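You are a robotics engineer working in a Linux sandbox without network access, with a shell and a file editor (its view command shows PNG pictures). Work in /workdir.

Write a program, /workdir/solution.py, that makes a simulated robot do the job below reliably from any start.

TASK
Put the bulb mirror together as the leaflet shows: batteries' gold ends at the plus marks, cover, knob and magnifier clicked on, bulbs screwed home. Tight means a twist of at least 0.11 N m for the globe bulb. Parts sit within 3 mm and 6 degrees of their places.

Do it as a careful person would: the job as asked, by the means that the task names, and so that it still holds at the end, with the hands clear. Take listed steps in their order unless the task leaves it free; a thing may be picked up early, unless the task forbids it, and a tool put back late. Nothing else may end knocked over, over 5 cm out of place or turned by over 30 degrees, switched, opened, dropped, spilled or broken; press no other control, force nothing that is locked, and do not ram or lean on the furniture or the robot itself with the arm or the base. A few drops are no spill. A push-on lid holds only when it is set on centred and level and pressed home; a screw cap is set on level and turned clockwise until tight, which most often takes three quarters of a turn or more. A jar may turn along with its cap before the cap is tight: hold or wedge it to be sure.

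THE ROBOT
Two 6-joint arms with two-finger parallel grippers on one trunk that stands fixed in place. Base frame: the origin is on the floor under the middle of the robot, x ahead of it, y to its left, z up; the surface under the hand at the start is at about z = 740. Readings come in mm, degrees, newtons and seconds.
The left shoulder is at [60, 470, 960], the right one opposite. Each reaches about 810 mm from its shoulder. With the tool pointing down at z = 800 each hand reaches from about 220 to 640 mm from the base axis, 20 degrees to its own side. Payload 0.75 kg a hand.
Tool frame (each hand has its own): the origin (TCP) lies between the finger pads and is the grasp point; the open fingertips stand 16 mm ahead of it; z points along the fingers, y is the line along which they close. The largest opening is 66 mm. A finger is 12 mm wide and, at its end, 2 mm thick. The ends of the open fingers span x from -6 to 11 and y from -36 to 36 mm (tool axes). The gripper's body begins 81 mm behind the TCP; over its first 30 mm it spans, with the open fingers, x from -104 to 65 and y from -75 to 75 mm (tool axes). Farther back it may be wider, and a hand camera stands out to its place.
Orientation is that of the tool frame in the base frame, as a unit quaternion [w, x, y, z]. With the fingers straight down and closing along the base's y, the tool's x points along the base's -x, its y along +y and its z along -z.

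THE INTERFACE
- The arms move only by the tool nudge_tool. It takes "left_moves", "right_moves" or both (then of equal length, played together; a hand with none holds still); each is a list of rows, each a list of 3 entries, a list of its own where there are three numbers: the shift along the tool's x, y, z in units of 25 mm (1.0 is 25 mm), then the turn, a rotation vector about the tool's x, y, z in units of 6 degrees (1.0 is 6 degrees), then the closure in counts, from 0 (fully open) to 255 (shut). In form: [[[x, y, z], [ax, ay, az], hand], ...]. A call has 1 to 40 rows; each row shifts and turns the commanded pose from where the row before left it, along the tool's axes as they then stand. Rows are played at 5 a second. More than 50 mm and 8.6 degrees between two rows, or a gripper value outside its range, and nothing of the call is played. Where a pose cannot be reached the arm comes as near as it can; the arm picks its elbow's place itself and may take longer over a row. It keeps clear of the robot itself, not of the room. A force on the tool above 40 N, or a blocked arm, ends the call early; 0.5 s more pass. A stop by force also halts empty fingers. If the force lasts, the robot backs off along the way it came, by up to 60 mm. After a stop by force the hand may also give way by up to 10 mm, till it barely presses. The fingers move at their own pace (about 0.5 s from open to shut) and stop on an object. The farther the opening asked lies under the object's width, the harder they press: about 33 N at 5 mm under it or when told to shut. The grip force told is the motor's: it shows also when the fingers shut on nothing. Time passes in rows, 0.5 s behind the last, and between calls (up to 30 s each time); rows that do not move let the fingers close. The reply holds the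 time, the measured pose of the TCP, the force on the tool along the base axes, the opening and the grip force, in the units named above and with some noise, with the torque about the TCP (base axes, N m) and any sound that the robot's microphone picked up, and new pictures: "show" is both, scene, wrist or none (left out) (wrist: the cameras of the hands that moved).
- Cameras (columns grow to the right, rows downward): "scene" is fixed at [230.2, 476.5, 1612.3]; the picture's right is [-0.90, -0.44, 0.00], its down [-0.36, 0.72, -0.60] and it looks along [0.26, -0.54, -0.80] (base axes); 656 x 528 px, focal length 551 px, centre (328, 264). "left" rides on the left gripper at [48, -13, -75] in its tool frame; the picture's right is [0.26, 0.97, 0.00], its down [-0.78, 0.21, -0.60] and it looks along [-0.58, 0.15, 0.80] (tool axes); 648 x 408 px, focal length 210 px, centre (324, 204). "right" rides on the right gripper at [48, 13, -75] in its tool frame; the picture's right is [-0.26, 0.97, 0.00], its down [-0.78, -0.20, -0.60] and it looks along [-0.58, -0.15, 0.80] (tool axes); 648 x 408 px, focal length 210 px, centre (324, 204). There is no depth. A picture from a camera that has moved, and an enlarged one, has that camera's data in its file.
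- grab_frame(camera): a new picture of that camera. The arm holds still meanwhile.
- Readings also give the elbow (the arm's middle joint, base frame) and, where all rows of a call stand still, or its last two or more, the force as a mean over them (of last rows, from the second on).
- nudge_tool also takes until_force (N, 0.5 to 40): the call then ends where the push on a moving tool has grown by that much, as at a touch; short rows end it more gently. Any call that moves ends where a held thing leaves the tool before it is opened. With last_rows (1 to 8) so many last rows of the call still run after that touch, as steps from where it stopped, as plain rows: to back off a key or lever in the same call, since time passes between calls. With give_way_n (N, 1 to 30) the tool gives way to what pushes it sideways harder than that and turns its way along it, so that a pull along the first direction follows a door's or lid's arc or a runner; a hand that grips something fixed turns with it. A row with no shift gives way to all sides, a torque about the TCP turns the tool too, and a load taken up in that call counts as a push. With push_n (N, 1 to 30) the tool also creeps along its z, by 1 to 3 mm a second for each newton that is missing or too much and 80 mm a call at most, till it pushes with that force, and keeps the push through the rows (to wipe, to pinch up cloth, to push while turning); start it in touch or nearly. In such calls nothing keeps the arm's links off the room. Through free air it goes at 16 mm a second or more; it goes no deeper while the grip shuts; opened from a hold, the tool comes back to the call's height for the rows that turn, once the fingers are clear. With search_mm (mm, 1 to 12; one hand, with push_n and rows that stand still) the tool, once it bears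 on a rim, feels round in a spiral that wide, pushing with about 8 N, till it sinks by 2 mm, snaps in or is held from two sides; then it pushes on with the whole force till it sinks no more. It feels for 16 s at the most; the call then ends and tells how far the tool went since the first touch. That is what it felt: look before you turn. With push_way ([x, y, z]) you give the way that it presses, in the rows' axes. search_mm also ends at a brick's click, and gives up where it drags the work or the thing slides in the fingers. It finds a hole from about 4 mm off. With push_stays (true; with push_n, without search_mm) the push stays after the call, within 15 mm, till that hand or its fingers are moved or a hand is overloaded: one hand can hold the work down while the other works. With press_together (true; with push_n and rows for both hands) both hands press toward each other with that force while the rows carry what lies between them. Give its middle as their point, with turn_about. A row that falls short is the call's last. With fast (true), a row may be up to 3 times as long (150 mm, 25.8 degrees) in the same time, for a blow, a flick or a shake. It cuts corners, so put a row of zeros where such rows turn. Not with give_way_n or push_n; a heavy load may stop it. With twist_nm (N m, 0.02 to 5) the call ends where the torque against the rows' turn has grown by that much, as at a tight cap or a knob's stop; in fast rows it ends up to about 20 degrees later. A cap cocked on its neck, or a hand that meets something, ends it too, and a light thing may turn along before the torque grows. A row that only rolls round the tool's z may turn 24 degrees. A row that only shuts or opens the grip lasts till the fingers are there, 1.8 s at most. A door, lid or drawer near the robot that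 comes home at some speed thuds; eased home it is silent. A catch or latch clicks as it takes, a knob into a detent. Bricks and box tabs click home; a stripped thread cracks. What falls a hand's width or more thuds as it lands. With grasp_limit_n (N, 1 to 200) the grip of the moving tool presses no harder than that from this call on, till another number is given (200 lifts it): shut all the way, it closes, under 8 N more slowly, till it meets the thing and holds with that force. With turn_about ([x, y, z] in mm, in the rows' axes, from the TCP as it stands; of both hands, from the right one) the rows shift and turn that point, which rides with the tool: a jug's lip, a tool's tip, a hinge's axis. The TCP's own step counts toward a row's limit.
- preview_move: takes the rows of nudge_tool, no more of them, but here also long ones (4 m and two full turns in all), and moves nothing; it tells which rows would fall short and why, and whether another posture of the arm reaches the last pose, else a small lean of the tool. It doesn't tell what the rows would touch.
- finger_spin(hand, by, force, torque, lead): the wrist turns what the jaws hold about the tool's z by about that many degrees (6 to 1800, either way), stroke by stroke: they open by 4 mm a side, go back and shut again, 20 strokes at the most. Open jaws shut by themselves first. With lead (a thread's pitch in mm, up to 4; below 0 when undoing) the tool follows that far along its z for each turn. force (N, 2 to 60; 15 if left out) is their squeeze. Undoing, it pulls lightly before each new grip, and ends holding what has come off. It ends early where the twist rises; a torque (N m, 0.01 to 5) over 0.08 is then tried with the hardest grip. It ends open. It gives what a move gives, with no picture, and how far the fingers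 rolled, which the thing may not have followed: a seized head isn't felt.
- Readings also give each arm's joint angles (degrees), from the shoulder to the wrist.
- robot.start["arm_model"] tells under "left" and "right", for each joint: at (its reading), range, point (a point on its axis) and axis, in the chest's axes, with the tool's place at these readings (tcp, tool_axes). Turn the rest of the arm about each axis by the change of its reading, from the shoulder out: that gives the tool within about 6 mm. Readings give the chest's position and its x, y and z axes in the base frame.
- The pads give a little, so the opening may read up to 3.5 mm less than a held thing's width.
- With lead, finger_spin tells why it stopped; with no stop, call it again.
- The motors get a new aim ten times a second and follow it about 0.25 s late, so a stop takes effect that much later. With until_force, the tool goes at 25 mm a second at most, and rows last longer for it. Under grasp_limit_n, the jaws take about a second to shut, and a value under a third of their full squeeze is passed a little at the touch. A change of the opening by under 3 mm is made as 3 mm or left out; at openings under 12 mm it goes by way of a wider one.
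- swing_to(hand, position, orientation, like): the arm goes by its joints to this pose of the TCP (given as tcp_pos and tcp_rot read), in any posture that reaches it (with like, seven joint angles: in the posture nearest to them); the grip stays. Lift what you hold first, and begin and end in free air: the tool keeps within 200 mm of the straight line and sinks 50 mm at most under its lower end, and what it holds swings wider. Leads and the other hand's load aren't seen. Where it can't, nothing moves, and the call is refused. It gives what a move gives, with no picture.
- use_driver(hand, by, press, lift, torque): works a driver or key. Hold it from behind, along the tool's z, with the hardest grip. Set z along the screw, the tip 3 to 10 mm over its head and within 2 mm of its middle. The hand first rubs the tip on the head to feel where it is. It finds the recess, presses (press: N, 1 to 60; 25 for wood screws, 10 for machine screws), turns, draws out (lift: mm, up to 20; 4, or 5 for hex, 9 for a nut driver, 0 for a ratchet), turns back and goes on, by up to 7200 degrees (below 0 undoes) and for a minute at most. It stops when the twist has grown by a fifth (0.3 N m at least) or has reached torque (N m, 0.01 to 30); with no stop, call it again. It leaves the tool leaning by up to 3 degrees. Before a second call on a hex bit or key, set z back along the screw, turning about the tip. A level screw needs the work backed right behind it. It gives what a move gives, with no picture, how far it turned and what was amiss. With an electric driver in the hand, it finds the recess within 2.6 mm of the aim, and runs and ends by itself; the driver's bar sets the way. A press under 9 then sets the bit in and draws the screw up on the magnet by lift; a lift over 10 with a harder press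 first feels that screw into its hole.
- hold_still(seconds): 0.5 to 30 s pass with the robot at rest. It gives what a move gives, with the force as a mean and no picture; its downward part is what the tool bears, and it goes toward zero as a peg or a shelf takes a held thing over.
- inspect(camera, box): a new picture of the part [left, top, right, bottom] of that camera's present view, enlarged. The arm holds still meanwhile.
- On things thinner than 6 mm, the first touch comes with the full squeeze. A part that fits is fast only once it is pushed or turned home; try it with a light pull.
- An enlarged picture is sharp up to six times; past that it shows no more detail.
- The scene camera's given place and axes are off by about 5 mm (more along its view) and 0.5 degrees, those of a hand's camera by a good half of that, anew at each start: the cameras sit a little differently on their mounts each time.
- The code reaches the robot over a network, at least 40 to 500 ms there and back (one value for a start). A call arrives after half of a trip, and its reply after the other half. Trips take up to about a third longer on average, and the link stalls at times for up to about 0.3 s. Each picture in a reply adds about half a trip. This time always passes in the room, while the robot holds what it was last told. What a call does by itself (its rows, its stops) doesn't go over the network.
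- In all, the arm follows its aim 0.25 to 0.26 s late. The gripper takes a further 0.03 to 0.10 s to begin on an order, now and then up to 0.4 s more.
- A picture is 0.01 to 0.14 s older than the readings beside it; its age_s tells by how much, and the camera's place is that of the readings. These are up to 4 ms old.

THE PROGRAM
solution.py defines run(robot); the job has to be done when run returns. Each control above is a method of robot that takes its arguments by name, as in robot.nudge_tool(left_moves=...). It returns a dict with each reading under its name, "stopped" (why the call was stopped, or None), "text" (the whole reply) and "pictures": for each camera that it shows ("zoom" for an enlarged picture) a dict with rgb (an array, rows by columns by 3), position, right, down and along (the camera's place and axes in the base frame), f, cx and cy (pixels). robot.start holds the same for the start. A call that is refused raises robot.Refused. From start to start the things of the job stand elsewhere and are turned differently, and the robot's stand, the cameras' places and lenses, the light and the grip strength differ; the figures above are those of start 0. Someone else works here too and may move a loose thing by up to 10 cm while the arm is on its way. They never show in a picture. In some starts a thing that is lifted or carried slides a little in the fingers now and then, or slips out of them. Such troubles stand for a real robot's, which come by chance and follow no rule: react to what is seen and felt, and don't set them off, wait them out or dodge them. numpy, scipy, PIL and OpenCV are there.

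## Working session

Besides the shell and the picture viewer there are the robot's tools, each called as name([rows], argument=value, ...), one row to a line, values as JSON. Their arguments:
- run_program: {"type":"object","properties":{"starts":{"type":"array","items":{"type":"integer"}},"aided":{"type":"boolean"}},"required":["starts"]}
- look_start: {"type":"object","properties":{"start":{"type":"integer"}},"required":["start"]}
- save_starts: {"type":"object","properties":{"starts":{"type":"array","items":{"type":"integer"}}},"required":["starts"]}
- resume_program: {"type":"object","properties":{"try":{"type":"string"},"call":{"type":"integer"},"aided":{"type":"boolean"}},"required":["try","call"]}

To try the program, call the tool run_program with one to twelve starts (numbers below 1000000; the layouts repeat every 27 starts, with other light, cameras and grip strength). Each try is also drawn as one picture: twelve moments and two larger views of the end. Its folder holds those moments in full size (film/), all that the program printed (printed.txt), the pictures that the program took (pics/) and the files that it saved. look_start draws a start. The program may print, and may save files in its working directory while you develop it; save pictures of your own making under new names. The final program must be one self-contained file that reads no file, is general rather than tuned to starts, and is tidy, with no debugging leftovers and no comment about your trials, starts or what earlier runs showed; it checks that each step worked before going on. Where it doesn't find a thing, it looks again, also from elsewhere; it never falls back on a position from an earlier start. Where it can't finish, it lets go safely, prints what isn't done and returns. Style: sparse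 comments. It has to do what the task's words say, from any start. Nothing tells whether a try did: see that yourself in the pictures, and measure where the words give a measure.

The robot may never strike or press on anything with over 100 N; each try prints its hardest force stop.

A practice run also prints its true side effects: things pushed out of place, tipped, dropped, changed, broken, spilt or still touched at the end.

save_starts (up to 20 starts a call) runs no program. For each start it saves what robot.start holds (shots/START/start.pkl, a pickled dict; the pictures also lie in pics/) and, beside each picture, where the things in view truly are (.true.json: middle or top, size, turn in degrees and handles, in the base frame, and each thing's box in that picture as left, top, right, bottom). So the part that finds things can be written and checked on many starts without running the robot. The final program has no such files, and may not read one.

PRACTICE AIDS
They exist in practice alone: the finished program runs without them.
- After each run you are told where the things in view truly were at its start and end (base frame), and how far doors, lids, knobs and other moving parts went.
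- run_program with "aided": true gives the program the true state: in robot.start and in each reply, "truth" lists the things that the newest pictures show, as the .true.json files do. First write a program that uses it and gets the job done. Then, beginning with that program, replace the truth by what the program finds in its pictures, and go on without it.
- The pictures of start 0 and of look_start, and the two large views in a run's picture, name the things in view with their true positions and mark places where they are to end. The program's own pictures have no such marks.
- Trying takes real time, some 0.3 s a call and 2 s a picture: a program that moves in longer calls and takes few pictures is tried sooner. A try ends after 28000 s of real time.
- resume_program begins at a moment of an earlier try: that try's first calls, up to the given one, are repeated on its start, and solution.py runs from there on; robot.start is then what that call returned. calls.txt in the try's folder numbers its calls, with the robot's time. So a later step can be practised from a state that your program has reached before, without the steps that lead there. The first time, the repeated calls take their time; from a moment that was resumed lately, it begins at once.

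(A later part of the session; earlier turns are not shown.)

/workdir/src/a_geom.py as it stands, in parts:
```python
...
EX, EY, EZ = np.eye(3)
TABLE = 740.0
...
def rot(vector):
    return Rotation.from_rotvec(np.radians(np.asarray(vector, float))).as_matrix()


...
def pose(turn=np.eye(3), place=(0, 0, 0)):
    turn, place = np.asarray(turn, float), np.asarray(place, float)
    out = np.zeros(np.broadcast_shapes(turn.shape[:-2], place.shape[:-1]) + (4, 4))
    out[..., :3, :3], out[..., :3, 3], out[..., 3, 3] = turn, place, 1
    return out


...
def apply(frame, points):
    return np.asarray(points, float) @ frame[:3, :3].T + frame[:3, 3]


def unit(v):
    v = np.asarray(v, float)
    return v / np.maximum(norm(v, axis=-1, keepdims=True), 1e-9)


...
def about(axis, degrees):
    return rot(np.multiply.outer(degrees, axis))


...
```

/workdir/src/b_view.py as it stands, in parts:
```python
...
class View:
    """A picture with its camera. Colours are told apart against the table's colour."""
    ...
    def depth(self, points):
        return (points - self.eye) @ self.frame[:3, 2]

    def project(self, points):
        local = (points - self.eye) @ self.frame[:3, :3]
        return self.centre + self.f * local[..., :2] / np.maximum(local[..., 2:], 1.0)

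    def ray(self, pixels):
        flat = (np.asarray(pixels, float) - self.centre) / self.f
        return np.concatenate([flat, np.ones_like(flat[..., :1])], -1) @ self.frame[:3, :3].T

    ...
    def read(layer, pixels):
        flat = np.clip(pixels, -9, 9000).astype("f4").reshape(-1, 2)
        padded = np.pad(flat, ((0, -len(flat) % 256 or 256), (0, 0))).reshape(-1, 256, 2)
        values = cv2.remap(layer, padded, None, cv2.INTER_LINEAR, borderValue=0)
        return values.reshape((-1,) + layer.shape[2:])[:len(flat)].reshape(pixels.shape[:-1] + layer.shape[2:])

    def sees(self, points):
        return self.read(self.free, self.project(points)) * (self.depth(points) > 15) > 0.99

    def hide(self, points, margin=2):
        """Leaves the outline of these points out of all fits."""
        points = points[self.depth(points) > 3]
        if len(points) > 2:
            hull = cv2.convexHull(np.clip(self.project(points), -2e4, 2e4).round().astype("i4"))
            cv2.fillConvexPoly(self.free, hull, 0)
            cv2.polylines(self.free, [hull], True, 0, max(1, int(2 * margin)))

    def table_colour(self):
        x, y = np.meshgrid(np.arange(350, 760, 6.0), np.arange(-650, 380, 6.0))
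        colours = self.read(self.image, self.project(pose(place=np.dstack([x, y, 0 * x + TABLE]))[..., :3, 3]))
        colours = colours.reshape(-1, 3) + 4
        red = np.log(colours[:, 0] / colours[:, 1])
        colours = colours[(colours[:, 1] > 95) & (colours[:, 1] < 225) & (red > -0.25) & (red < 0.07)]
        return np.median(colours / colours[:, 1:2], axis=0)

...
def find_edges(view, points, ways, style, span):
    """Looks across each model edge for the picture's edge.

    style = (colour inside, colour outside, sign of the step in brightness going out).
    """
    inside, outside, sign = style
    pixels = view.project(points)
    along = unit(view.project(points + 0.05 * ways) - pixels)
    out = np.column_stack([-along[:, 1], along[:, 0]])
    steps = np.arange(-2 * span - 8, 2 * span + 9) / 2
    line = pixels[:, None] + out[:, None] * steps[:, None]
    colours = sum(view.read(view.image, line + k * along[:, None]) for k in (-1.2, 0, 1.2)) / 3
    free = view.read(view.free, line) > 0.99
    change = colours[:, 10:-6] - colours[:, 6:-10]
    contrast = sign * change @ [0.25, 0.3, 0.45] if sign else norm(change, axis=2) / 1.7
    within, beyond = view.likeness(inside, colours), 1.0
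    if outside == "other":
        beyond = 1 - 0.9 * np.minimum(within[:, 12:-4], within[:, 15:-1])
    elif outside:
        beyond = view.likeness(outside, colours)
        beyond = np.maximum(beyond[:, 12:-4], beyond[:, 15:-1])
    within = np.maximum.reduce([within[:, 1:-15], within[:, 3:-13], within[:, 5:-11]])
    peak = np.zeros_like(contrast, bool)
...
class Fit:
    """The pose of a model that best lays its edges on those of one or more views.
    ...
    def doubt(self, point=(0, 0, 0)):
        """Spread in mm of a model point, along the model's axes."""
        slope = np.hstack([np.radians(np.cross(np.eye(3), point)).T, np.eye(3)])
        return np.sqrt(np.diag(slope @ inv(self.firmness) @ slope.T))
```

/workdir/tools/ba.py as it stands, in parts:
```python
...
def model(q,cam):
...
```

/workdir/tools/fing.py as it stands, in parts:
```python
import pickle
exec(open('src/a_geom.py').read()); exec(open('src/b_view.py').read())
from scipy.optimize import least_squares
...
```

View /tmp/b.png

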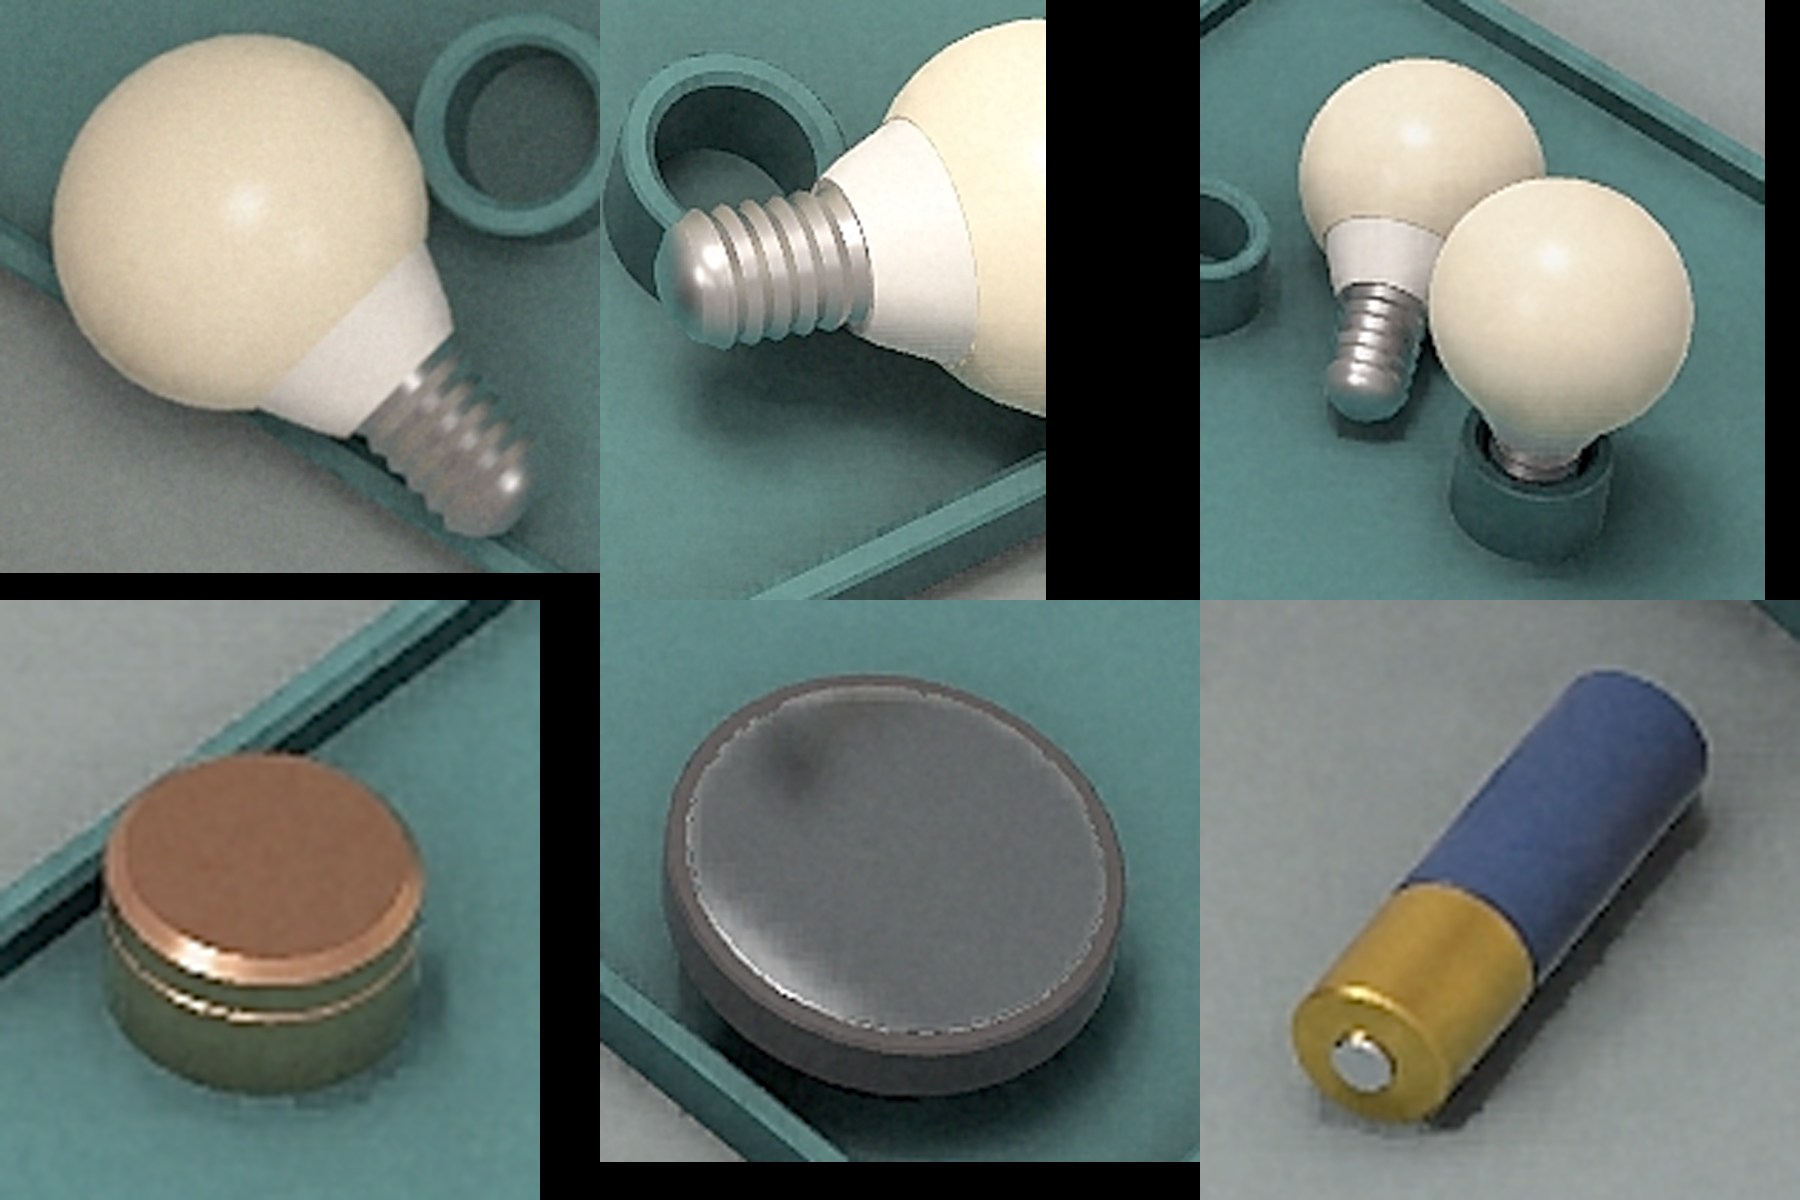

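```bash
cd /workdir; python3 - <<'EOF'
import re
s=open('src/b_view.py').read()
s=s.replace('''    style = (colour inside, colour outside, sign of the step in brightness going out).''','''    style = (colour inside, colour outside, weights of the step in red, green and blue going out).''')
s=s.replace("inside, outside, sign = style","inside, outside, step = style")
s=s.replace("contrast = sign * change @ [0.25, 0.3, 0.45] if sign else norm(change, axis=2) / 1.7","contrast = change @ step if step else norm(change, axis=2) / 1.7")
s+='''

def search(view, probes, guess, slack, count=500, rounds=6, seed=0):
    """The pose near the guess at which model points fall best on their colours.

    probes: (points, layer, weight), each layer being 1 on its colour and 0 off it.
    """
    chance = np.random.default_rng(seed)
    probes = [(points, (2 * layer - 1) * view.free, weight) for points, layer, weight in probes]
    slack = np.array(slack, float)
    middle, spread = np.zeros(6), np.diag(slack ** 2)
    for _ in range(rounds):
        moves = chance.multivariate_normal(middle, spread, count)
        moves[0] = middle
        poses = guess @ pose(rot(moves[:, :3]), moves[:, 3:])
        score = -0.004 * ((moves / slack) ** 2).sum(1)
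        for points, layer, weight in probes:
            placed = points @ poses[:, :3, :3].transpose(0, 2, 1) + poses[:, None, :3, 3]
            score += weight * view.read(layer, view.project(placed)).mean(1)
        best = moves[np.argsort(-score)[:count // 14]]
        middle, spread = best.mean(0), 1.3 * np.cov(best.T) + np.diag(slack ** 2) * 1e-3
    return poses[score.argmax()]
'''
open('src/b_view.py','w').write(s)
EOF
cat > src/c_models.py <<'EOF'


# ---------------------------------------------------------------- shapes

BRIGHTER, DARKER, BLUER = (0.3, 0.35, 0.35), (-0.4, -0.3, -0.3), (-0.3, 0.3, 1.0)


def circle(radius, z=0.0, count=48):
    a = np.linspace(0, 2 * math.pi, count, endpoint=False)
    return np.column_stack([radius * np.cos(a), radius * np.sin(a), np.full(count, z)])


def lathe(*rings):
    return np.vstack([circle(radius, z) for radius, z in rings])


def box(x, y, z):
    return np.array([(a, b, c) for a in x for b in y for c in z], float)


def rounded(x0, x1, y0, y1, radius, z=0.0, spacing=4.0):
    """Points and outward normals round a rectangle with round corners."""
    corners = [(x1 - radius, y1 - radius), (x0 + radius, y1 - radius),
               (x0 + radius, y0 + radius), (x1 - radius, y0 + radius)]
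    points, normals = [], []
    for k, corner in enumerate(corners):
        a, b = np.array([*corner, z]), np.array([*corners[(k + 1) % 4], z])
        for normal in about(EZ, 90 * k + np.arange(0, 91, 22.5)) @ EX:
            points.append(a + radius * normal)
            normals.append(normal)
        for u in np.linspace(0, 1, int(norm(b - a) / spacing) + 2)[1:-1]:
            points.append(a + (b - a) * u + radius * normal)
            normals.append(normal)
    return np.array(points), np.array(normals)


def flat_edge(frame, points, normals, style):
    return apply(frame, points), np.cross(EZ, normals) @ frame[:3, :3].T, style


# The fingers, in the tool's frame, for the +y finger with y counted from its tip.
FINGER_EDGES = [((15.2, 17.4, -19.1), (8.3, 3.5, 14.2), 24), ((5.4, 0.05, 16.7), (0.5, 0.05, 16.7), 5),
                ((-2.9, 0.3, 13.6), (-23.2, 5.8, -44.0), 34)]
FINGER_PIECES = [np.array([(7.9, 0, 16.7), (7.9, 2.8, 16.7), (-2, 0, 16.7), (-2, 2.8, 16.7),
                           (18, 4, -30), (17.5, 22, -30), (-18, 4.5, -30), (-18, 22, -30)]),
                 np.array([(17, 4, -28), (17, 36, -26), (-18, 4.5, -30), (-18, 36, -26),
                           (24, 8, -50), (23, 50, -42), (27, 8, -80), (27, 75, -80), (-36, 7, -80), (-36, 75, -80)])]


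def fingers(width):
    return [(piece + [0, width / 2, 0]) * [1, side, 1] for piece in FINGER_PIECES for side in (1, -1)]


def finger_edges(width):
    points, ways = [], []
    for side in (1, -1):
        for a, b, count in FINGER_EDGES:
            points.append((np.linspace(a, b, count) + [0, width / 2, 0]) * [1, side, 1])
            ways.append(np.tile(unit(np.subtract(b, a)) * [side, 1, side], (count, 1)))
    return np.vstack(points), np.vstack(ways)


# The mirror, in its own frame: the origin is the middle of its top face.
MIRROR_TOP = TABLE + 26
SOCKET_TOP = 17.6
LEFT_SOCKETS = [np.array([-118.0, y, 0]) for y in (90, 25, -40)]
RIGHT_SOCKETS = [np.array([118.0, y, 0]) for y in (90, 25, -40)]
SOCKETS = LEFT_SOCKETS + RIGHT_SOCKETS
BODY_EDGE = rounded(-150, 150, -118, 118, 12.3, spacing=6)
FRAME_EDGE = rounded(-86, 86, -59, 109, 6.2)
GLASS_EDGE = rounded(-83, 83, -56, 106, 3.2, 0.2, spacing=6)
HOLDER_EDGE = rounded(-90, 30, -103, -81, 2, spacing=5)


def mirror_edges(view, frame):
    eye = apply(inv(frame), view.eye)
    yield flat_edge(frame, *FRAME_EDGE, (None, "white", BLUER))

    points, normals = GLASS_EDGE
    wide = norm(view.project(apply(frame, points + 3 * normals)) - view.project(apply(frame, points)), axis=1) > 4
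    yield flat_edge(frame, points[wide], normals[wide], (None, "copper", (1, 0, -1)))

    points, normals = BODY_EDGE
    outward = ((eye - points) * normals).sum(1)
    points = points - 1.6 * np.where((outward < -eye[2])[:, None], normals, EZ)
    yield flat_edge(frame, points[outward < 0], normals[outward < 0], ("white", None, DARKER))
    open_side = outward > 0.35 * eye[2]
    yield flat_edge(frame, points[open_side] - 24.4 * EZ, normals[open_side], ("grey", "other", (-1.5, 1, 0.3)))

    points, normals = HOLDER_EDGE
    far = ((eye - points) * normals).sum(1) < 0
    plain = ~far | ((abs(normals[:, 1]) > 0.99) & (abs(abs(points[:, 0] + 30) - 28.5) < 8))
    yield flat_edge(frame, (points + 3 * np.outer(far, EZ))[plain], normals[plain], ("dark", "white", BRIGHTER))

    rim = circle(1, 0, 20)
    for socket in SOCKETS:
        if view.f * 25 / norm(eye - socket) > 18:
            yield flat_edge(frame, socket + 12.3 * rim + SOCKET_TOP * EZ, rim, (None, "white", BRIGHTER))


def mirror_probes(view):
    white = view.layer("white")
    copper = cv2.dilate(view.layer("copper"), np.ones((3, 3)))
    face = np.vstack([rounded(-143, 143, -113, 113.5, 10, spacing=14)[0], rounded(-95, 95, -68, 113.5, 6, spacing=14)[0]])
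    return [(face, white, 1.0), (rounded(-162, 162, -130, 130, 20, -8, 14)[0], 1 - white, 0.7),
            (rounded(-76, 76, -49, 99, 3, spacing=16)[0], 1 - white, 0.4),
            (rounded(-84.5, 84.5, -57.5, 107.5, 5, spacing=10)[0], copper, 0.5),
            (rounded(-84, 24, -97, -87, 2, 5, spacing=12)[0], 1 - white, 0.3)]
EOF
cat > tools/ev1.py <<'EOF'
import pickle,time
for f in ('a_geom','b_view','c_models'): exec(open(f'src/{f}.py').read())
np.set_printoptions(precision=2,suppress=True,linewidth=200)
MOUNT={h:pose(np.array([[-.2562*s,-.7757,-.5768],[.9666,-.2053*s,-.1531*s],[0,-.5968,.8024]]),(48.2,12.75*s,-74.8)) for h,s in (('left',-1),('right',1))}
def calib(pic,h,w):
    v=View(pic,MOUNT[h]); v.balance=np.array([.95,1,.97],'f4'); P,W=finger_edges(w); dark=v.layer('dark')
    px=v.project(P); al=unit(v.project(P+.05*W)-px); out=np.column_stack([-al[:,1],al[:,0]])
    side=lambda k: v.eye+v.ray(px+k*out)*v.depth(P)[:,None]
    g=search(v,[(side(-3),dark,1),(side(3),1-dark,1),(side(-8),dark,.5),(side(9),1-dark,.5)],np.eye(4),(.1,.1,.1,3,3,3))
    f=Fit([v],lambda v,T:[(apply(T,P),W@T[:3,:3].T,('dark',None,BRIGHTER))],g,(.25,.25,.25,4,4,4),(4,3,2))
    return inv(f.pose)@MOUNT[h],f
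def draw(v,model,T,im=None,col=(255,0,255)):
    im=v.raw.copy() if im is None else im
    for P,W,st in model(v,T):
        for u,s in zip(v.project(P),v.sees(P)):
            if s: cv2.circle(im,tuple((u*16).astype(int)),12,col,-1,16,4)
    return im
if __name__=='__main__':
  res={}; ims=[]
  for s in (0,24,15):
    m,rec=pickle.load(open(f'runs/010_start{s}/cal.pkl','rb')); M=pose(about(EZ,m['yaw']),[*m['centre'][:2],766])
    for h in MOUNT:
        R=[r for r in rec if r['h']==h and r['pic'] is not None]
        cs=[calib(r['pic'],h,r['width']) for r in R[:6]]
        print(s,h,'mount',np.array([c[0][:3,3]-MOUNT[h][:3,3] for c in cs]).mean(0),np.array([c[0][:3,3] for c in cs]).std(0),np.array([c[1].share for c in cs]))
        mount=cs[0][0]; bal=View(R[0]['pic']).table_colour(); D=np.eye(4); sh=[]
        for k,r in enumerate(R):
            t=time.time()
            v=View(r['pic'],r['T']@mount,bal)
            for p in fingers(r['width']): v.hide(apply(r['T'],p))
            v.frame=pose(D[:3,:3]@r['T'][:3,:3],r['T'][:3,3])@mount
            g=search(v,mirror_probes(v),M,(3,3,3,10,10,8) if k==0 else (1.5,1.5,1.5,7,7,6))
            f=Fit([v],mirror_edges,g,(3,3,3,10,10,10))
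            true=M@inv(f.pose)@v.frame@inv(mount)
            if k==0: D=true@inv(r['T'])
            r['true']=true; r['share']=f.share; r['hits']=f.hits; r['doubt']=f.doubt(apply(inv(M),true[:3,3])); sh.append(f.share)
            im=draw(v,mirror_edges,f.pose); im[v.free==0]//=2; im[v.free==0]+=np.array([0,0,60],'u1'); ims.append((f.share,im)); r['pic']=None
        print('   share',np.array(sh),time.time()-t)
        print('   doubt',np.array([r['doubt'].max() for r in R]))
    res[s]=(M,rec)
  pickle.dump(res,open('/tmp/cal.pkl','wb'))
  ims.sort(key=lambda a:a[0]); ims=[i[1] for i in ims[:8]+ims[-1:]]
  cv2.imwrite('/tmp/a.png',np.vstack([np.hstack(ims[i:i+3]) for i in (0,3,6)])[...,::-1])
EOF
time python3 tools/ev1.py
```

```text
0 left mount [ 1.28 -0.02 -3.07] [0.03 0.05 0.06] [0.98 1.   1.   0.99 0.97 0.99]
   share [0.93 0.96 0.94 0.86 0.94 0.96 0.86 0.9  0.9  0.91 0.9  0.97 0.66 0.92 0.93 0.89 0.96 0.93 0.83 0.79 0.8  0.85 0.98 0.85 0.89] 0.09103798866271973
   doubt [1.24 0.47 0.2  0.35 0.3  0.65 0.33 0.76 0.26 0.28 0.27 0.24 0.5  0.37 0.85 0.31 0.31 0.19 0.42 0.48 0.46 0.37 0.61 0.57 0.2 ]
0 right mount [ 0.04 -1.34  0.22] [0.02 0.06 0.09] [0.96 0.94 1.   0.98 0.95 0.84]
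   share [0.97 0.57 0.93 0.88 0.92 0.57 0.91 0.73 0.82 0.91 0.89 0.63 0.89 0.94 0.62 0.87 0.86 0.87 0.97 0.98 0.97 0.71 0.71 0.85 0.91] 0.09717893600463867
   doubt [0.62 0.92 0.32 0.26 0.34 0.59 0.52 0.79 0.41 0.32 0.31 2.16 0.31 0.4  0.41 0.41 0.16 0.32 0.39 0.42 0.4  0.87 0.73 0.22 0.28]
24 left mount [-0.35  0.35  3.89] [0.03 0.04 0.06] [0.98 0.91 0.9  0.83 0.98 0.9 ]
   share [0.91 0.79 0.83 0.85 0.88 0.92 0.84 0.98 0.84 0.86 0.85 0.85 0.92 0.83 0.91 0.89 0.91 0.9  0.92 0.91 0.93 0.83 0.87 0.85 0.8 ] 0.09344792366027832
   doubt [1.21 0.25 0.27 0.15 0.33 0.38 0.24 0.6  0.42 0.4  0.36 0.25 0.4  0.31 0.28 0.43 0.22 0.39 0.73 0.78 0.74 0.48 0.17 0.81 0.39]
24 right mount [-0.43 -1.2   2.89] [0.02 0.04 0.08] [0.99 0.98 0.98 0.95 0.87 0.99]
   share [0.96 0.9  0.89 0.87 0.92 0.94 0.9  0.63 0.82 0.69 0.81 0.8  0.94 0.76 0.77 0.94 0.92 0.9  0.96 0.96 0.98 0.66 0.88 0.89 0.77] 0.11541986465454102
   doubt [0.45 0.31 0.32 0.2  0.27 0.49 0.33 0.43 0.28 0.54 0.3  0.34 0.27 0.33 0.39 0.31 0.32 0.34 0.26 0.29 0.27 0.68 0.43 0.16 0.5 ]
15 left mount [-0.92 -1.92 -2.19] [0.02 0.04 0.06] [0.97 0.96 0.99 1.   0.98 0.99]
   share [0.94 0.96 0.91 0.92 0.9  0.53 0.91 0.87 0.95 0.92 0.94 0.83 0.89 0.97 0.94 0.88 0.96 0.9  0.86 0.86 0.86 0.77 0.85 0.92 0.87] 0.10520148277282715
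   doubt [0.88 0.28 1.05 0.66 0.27 0.81 0.42 0.44 0.37 0.42 0.38 0.25 0.26 0.33 0.26 0.59 0.31 0.27 0.52 0.61 0.6  0.36 0.2  0.28 0.23]
15 right mount [-0.32  0.18  1.22] [0.01 0.02 0.09] [0.96 1.   0.96 0.98 1.   0.95]
   share [0.98 0.93 0.85 0.66 0.94 0.57 0.83 0.97 0.7  0.77 0.79 0.78 0.95 0.93 0.87 0.91 0.79 0.8  0.86 0.86 0.55 0.57 0.75 0.89 0.93] 0.0942680835723877
   doubt [0.77 0.33 0.5  0.61 0.23 0.78 0.32 0.41 0.8  0.49 0.45 0.2  0.22 0.4  0.15 0.16 0.44 0.24 0.23 0.24 0.51 0.34 0.35 0.37 0.44]
real	0m17.984s
user	0m17.447s
sys	0m0.648s
```

View /tmp/a.png

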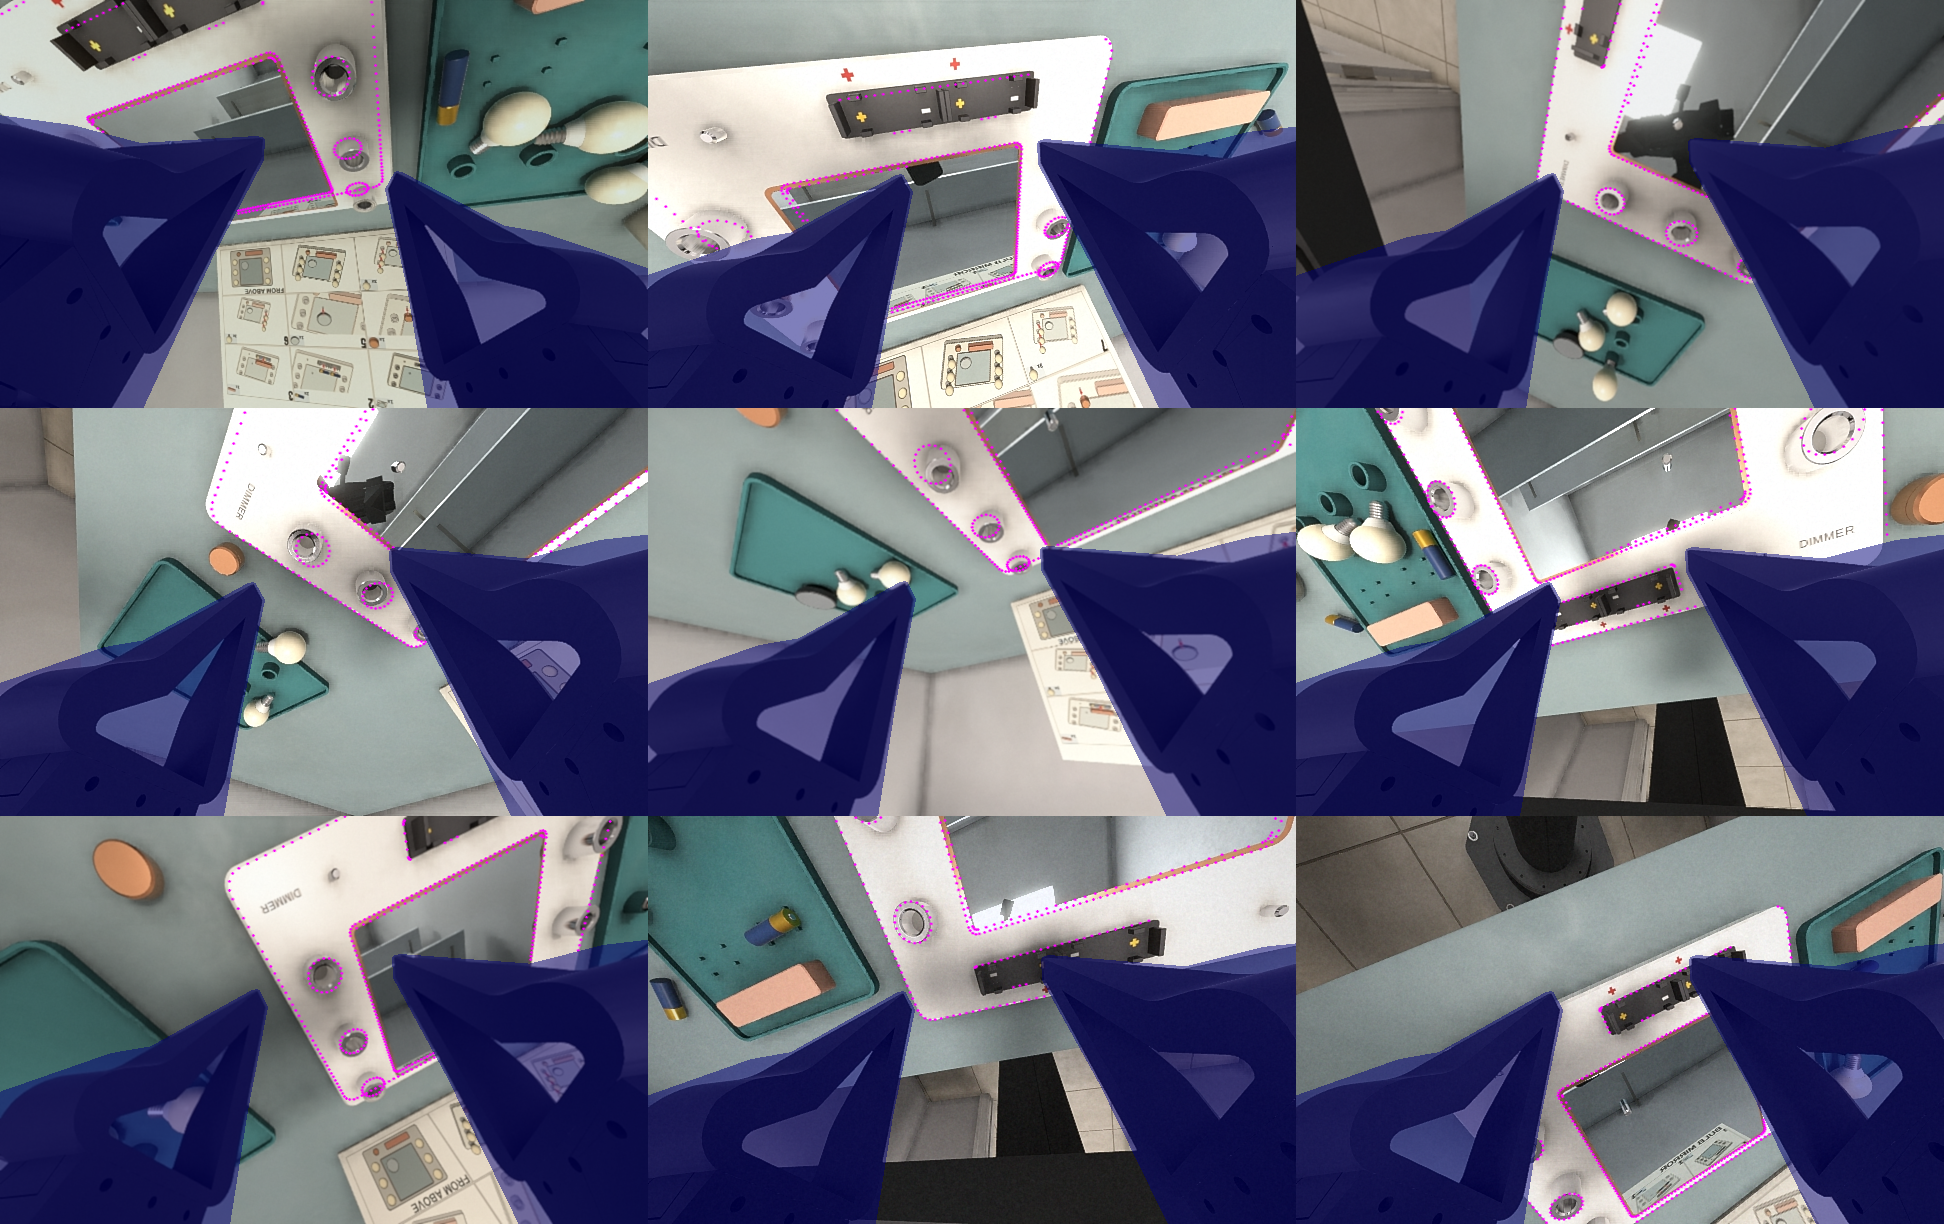

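```bash
cd /workdir; ls -la . src tools runs; wc -l src/*.py tools/*.py
```

```text
.:
total 44
drwxr-xr-x  8 agent agent 4096 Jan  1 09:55 .
drwxr-xr-x 22 root  root  4096 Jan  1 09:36 ..
drwxr-xr-x  2 agent agent 4096 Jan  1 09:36 pics
drwxr-xr-x 13 agent agent 4096 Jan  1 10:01 runs
drwxr-xr-x 29 agent agent 4096 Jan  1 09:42 shots
-rw-r--r--  1 agent agent 4989 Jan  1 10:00 solution.py
drwxr-xr-x  2 agent agent 4096 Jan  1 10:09 src
drwxr-xr-x  3 agent agent 4096 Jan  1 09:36 start0
drwxr-xr-x  2 agent agent 4096 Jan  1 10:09 tools

runs:
total 52
drwxr-xr-x 13 agent agent 4096 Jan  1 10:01 .
drwxr-xr-x  8 agent agent 4096 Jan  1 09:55 ..
drwxr-xr-x  4 agent agent 4096 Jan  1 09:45 003_start7
drwxr-xr-x  4 agent agent 4096 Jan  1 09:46 004_start7
drwxr-xr-x  3 agent agent 4096 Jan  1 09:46 005_start7
drwxr-xr-x  4 agent agent 4096 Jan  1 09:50 006_start0
drwxr-xr-x  4 agent agent 4096 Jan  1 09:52 007_start0
drwxr-xr-x  4 agent agent 4096 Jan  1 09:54 008_start0
drwxr-xr-x  4 agent agent 4096 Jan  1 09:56 009_start10
drwxr-xr-x  4 agent agent 4096 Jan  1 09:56 009_start22
drwxr-xr-x  4 agent agent 4096 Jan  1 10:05 010_start0
drwxr-xr-x  4 agent agent 4096 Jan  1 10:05 010_start15
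drwxr-xr-x  4 agent agent 4096 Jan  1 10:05 010_start24

src:
total 40
drwxr-xr-x 2 agent agent  4096 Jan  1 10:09 .
drwxr-xr-x 8 agent agent  4096 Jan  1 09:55 ..
-rw-r--r-- 1 agent agent  1737 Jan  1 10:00 a_geom.py
-rw-r--r-- 1 agent agent 10730 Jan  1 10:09 b_view.py
-rw-r--r-- 1 agent agent  4917 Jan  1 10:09 c_models.py
-rw-r--r-- 1 agent agent  3252 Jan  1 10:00 exp.py
-rw-r--r-- 1 agent agent  2324 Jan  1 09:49 x_core.py

tools:
total 32
drwxr-xr-x 2 agent agent 4096 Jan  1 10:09 .
drwxr-xr-x 8 agent agent 4096 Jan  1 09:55 ..
-rw-r--r-- 1 agent agent 4909 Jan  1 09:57 ba.py
-rw-r--r-- 1 agent agent 2756 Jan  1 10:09 ev1.py
-rw-r--r-- 1 agent agent 2324 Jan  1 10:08 fing.py
-rwxr-xr-x 1 agent agent  606 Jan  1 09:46 mont.py
-rw-r--r-- 1 agent agent 1231 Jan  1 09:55 vis0.py
   68 src/a_geom.py
  221 src/b_view.py
  108 src/c_models.py
   53 src/exp.py
   45 src/x_core.py
   81 tools/ba.py
   43 tools/ev1.py
   43 tools/fing.py
   14 tools/mont.py
   21 tools/vis0.py
  697 total
```

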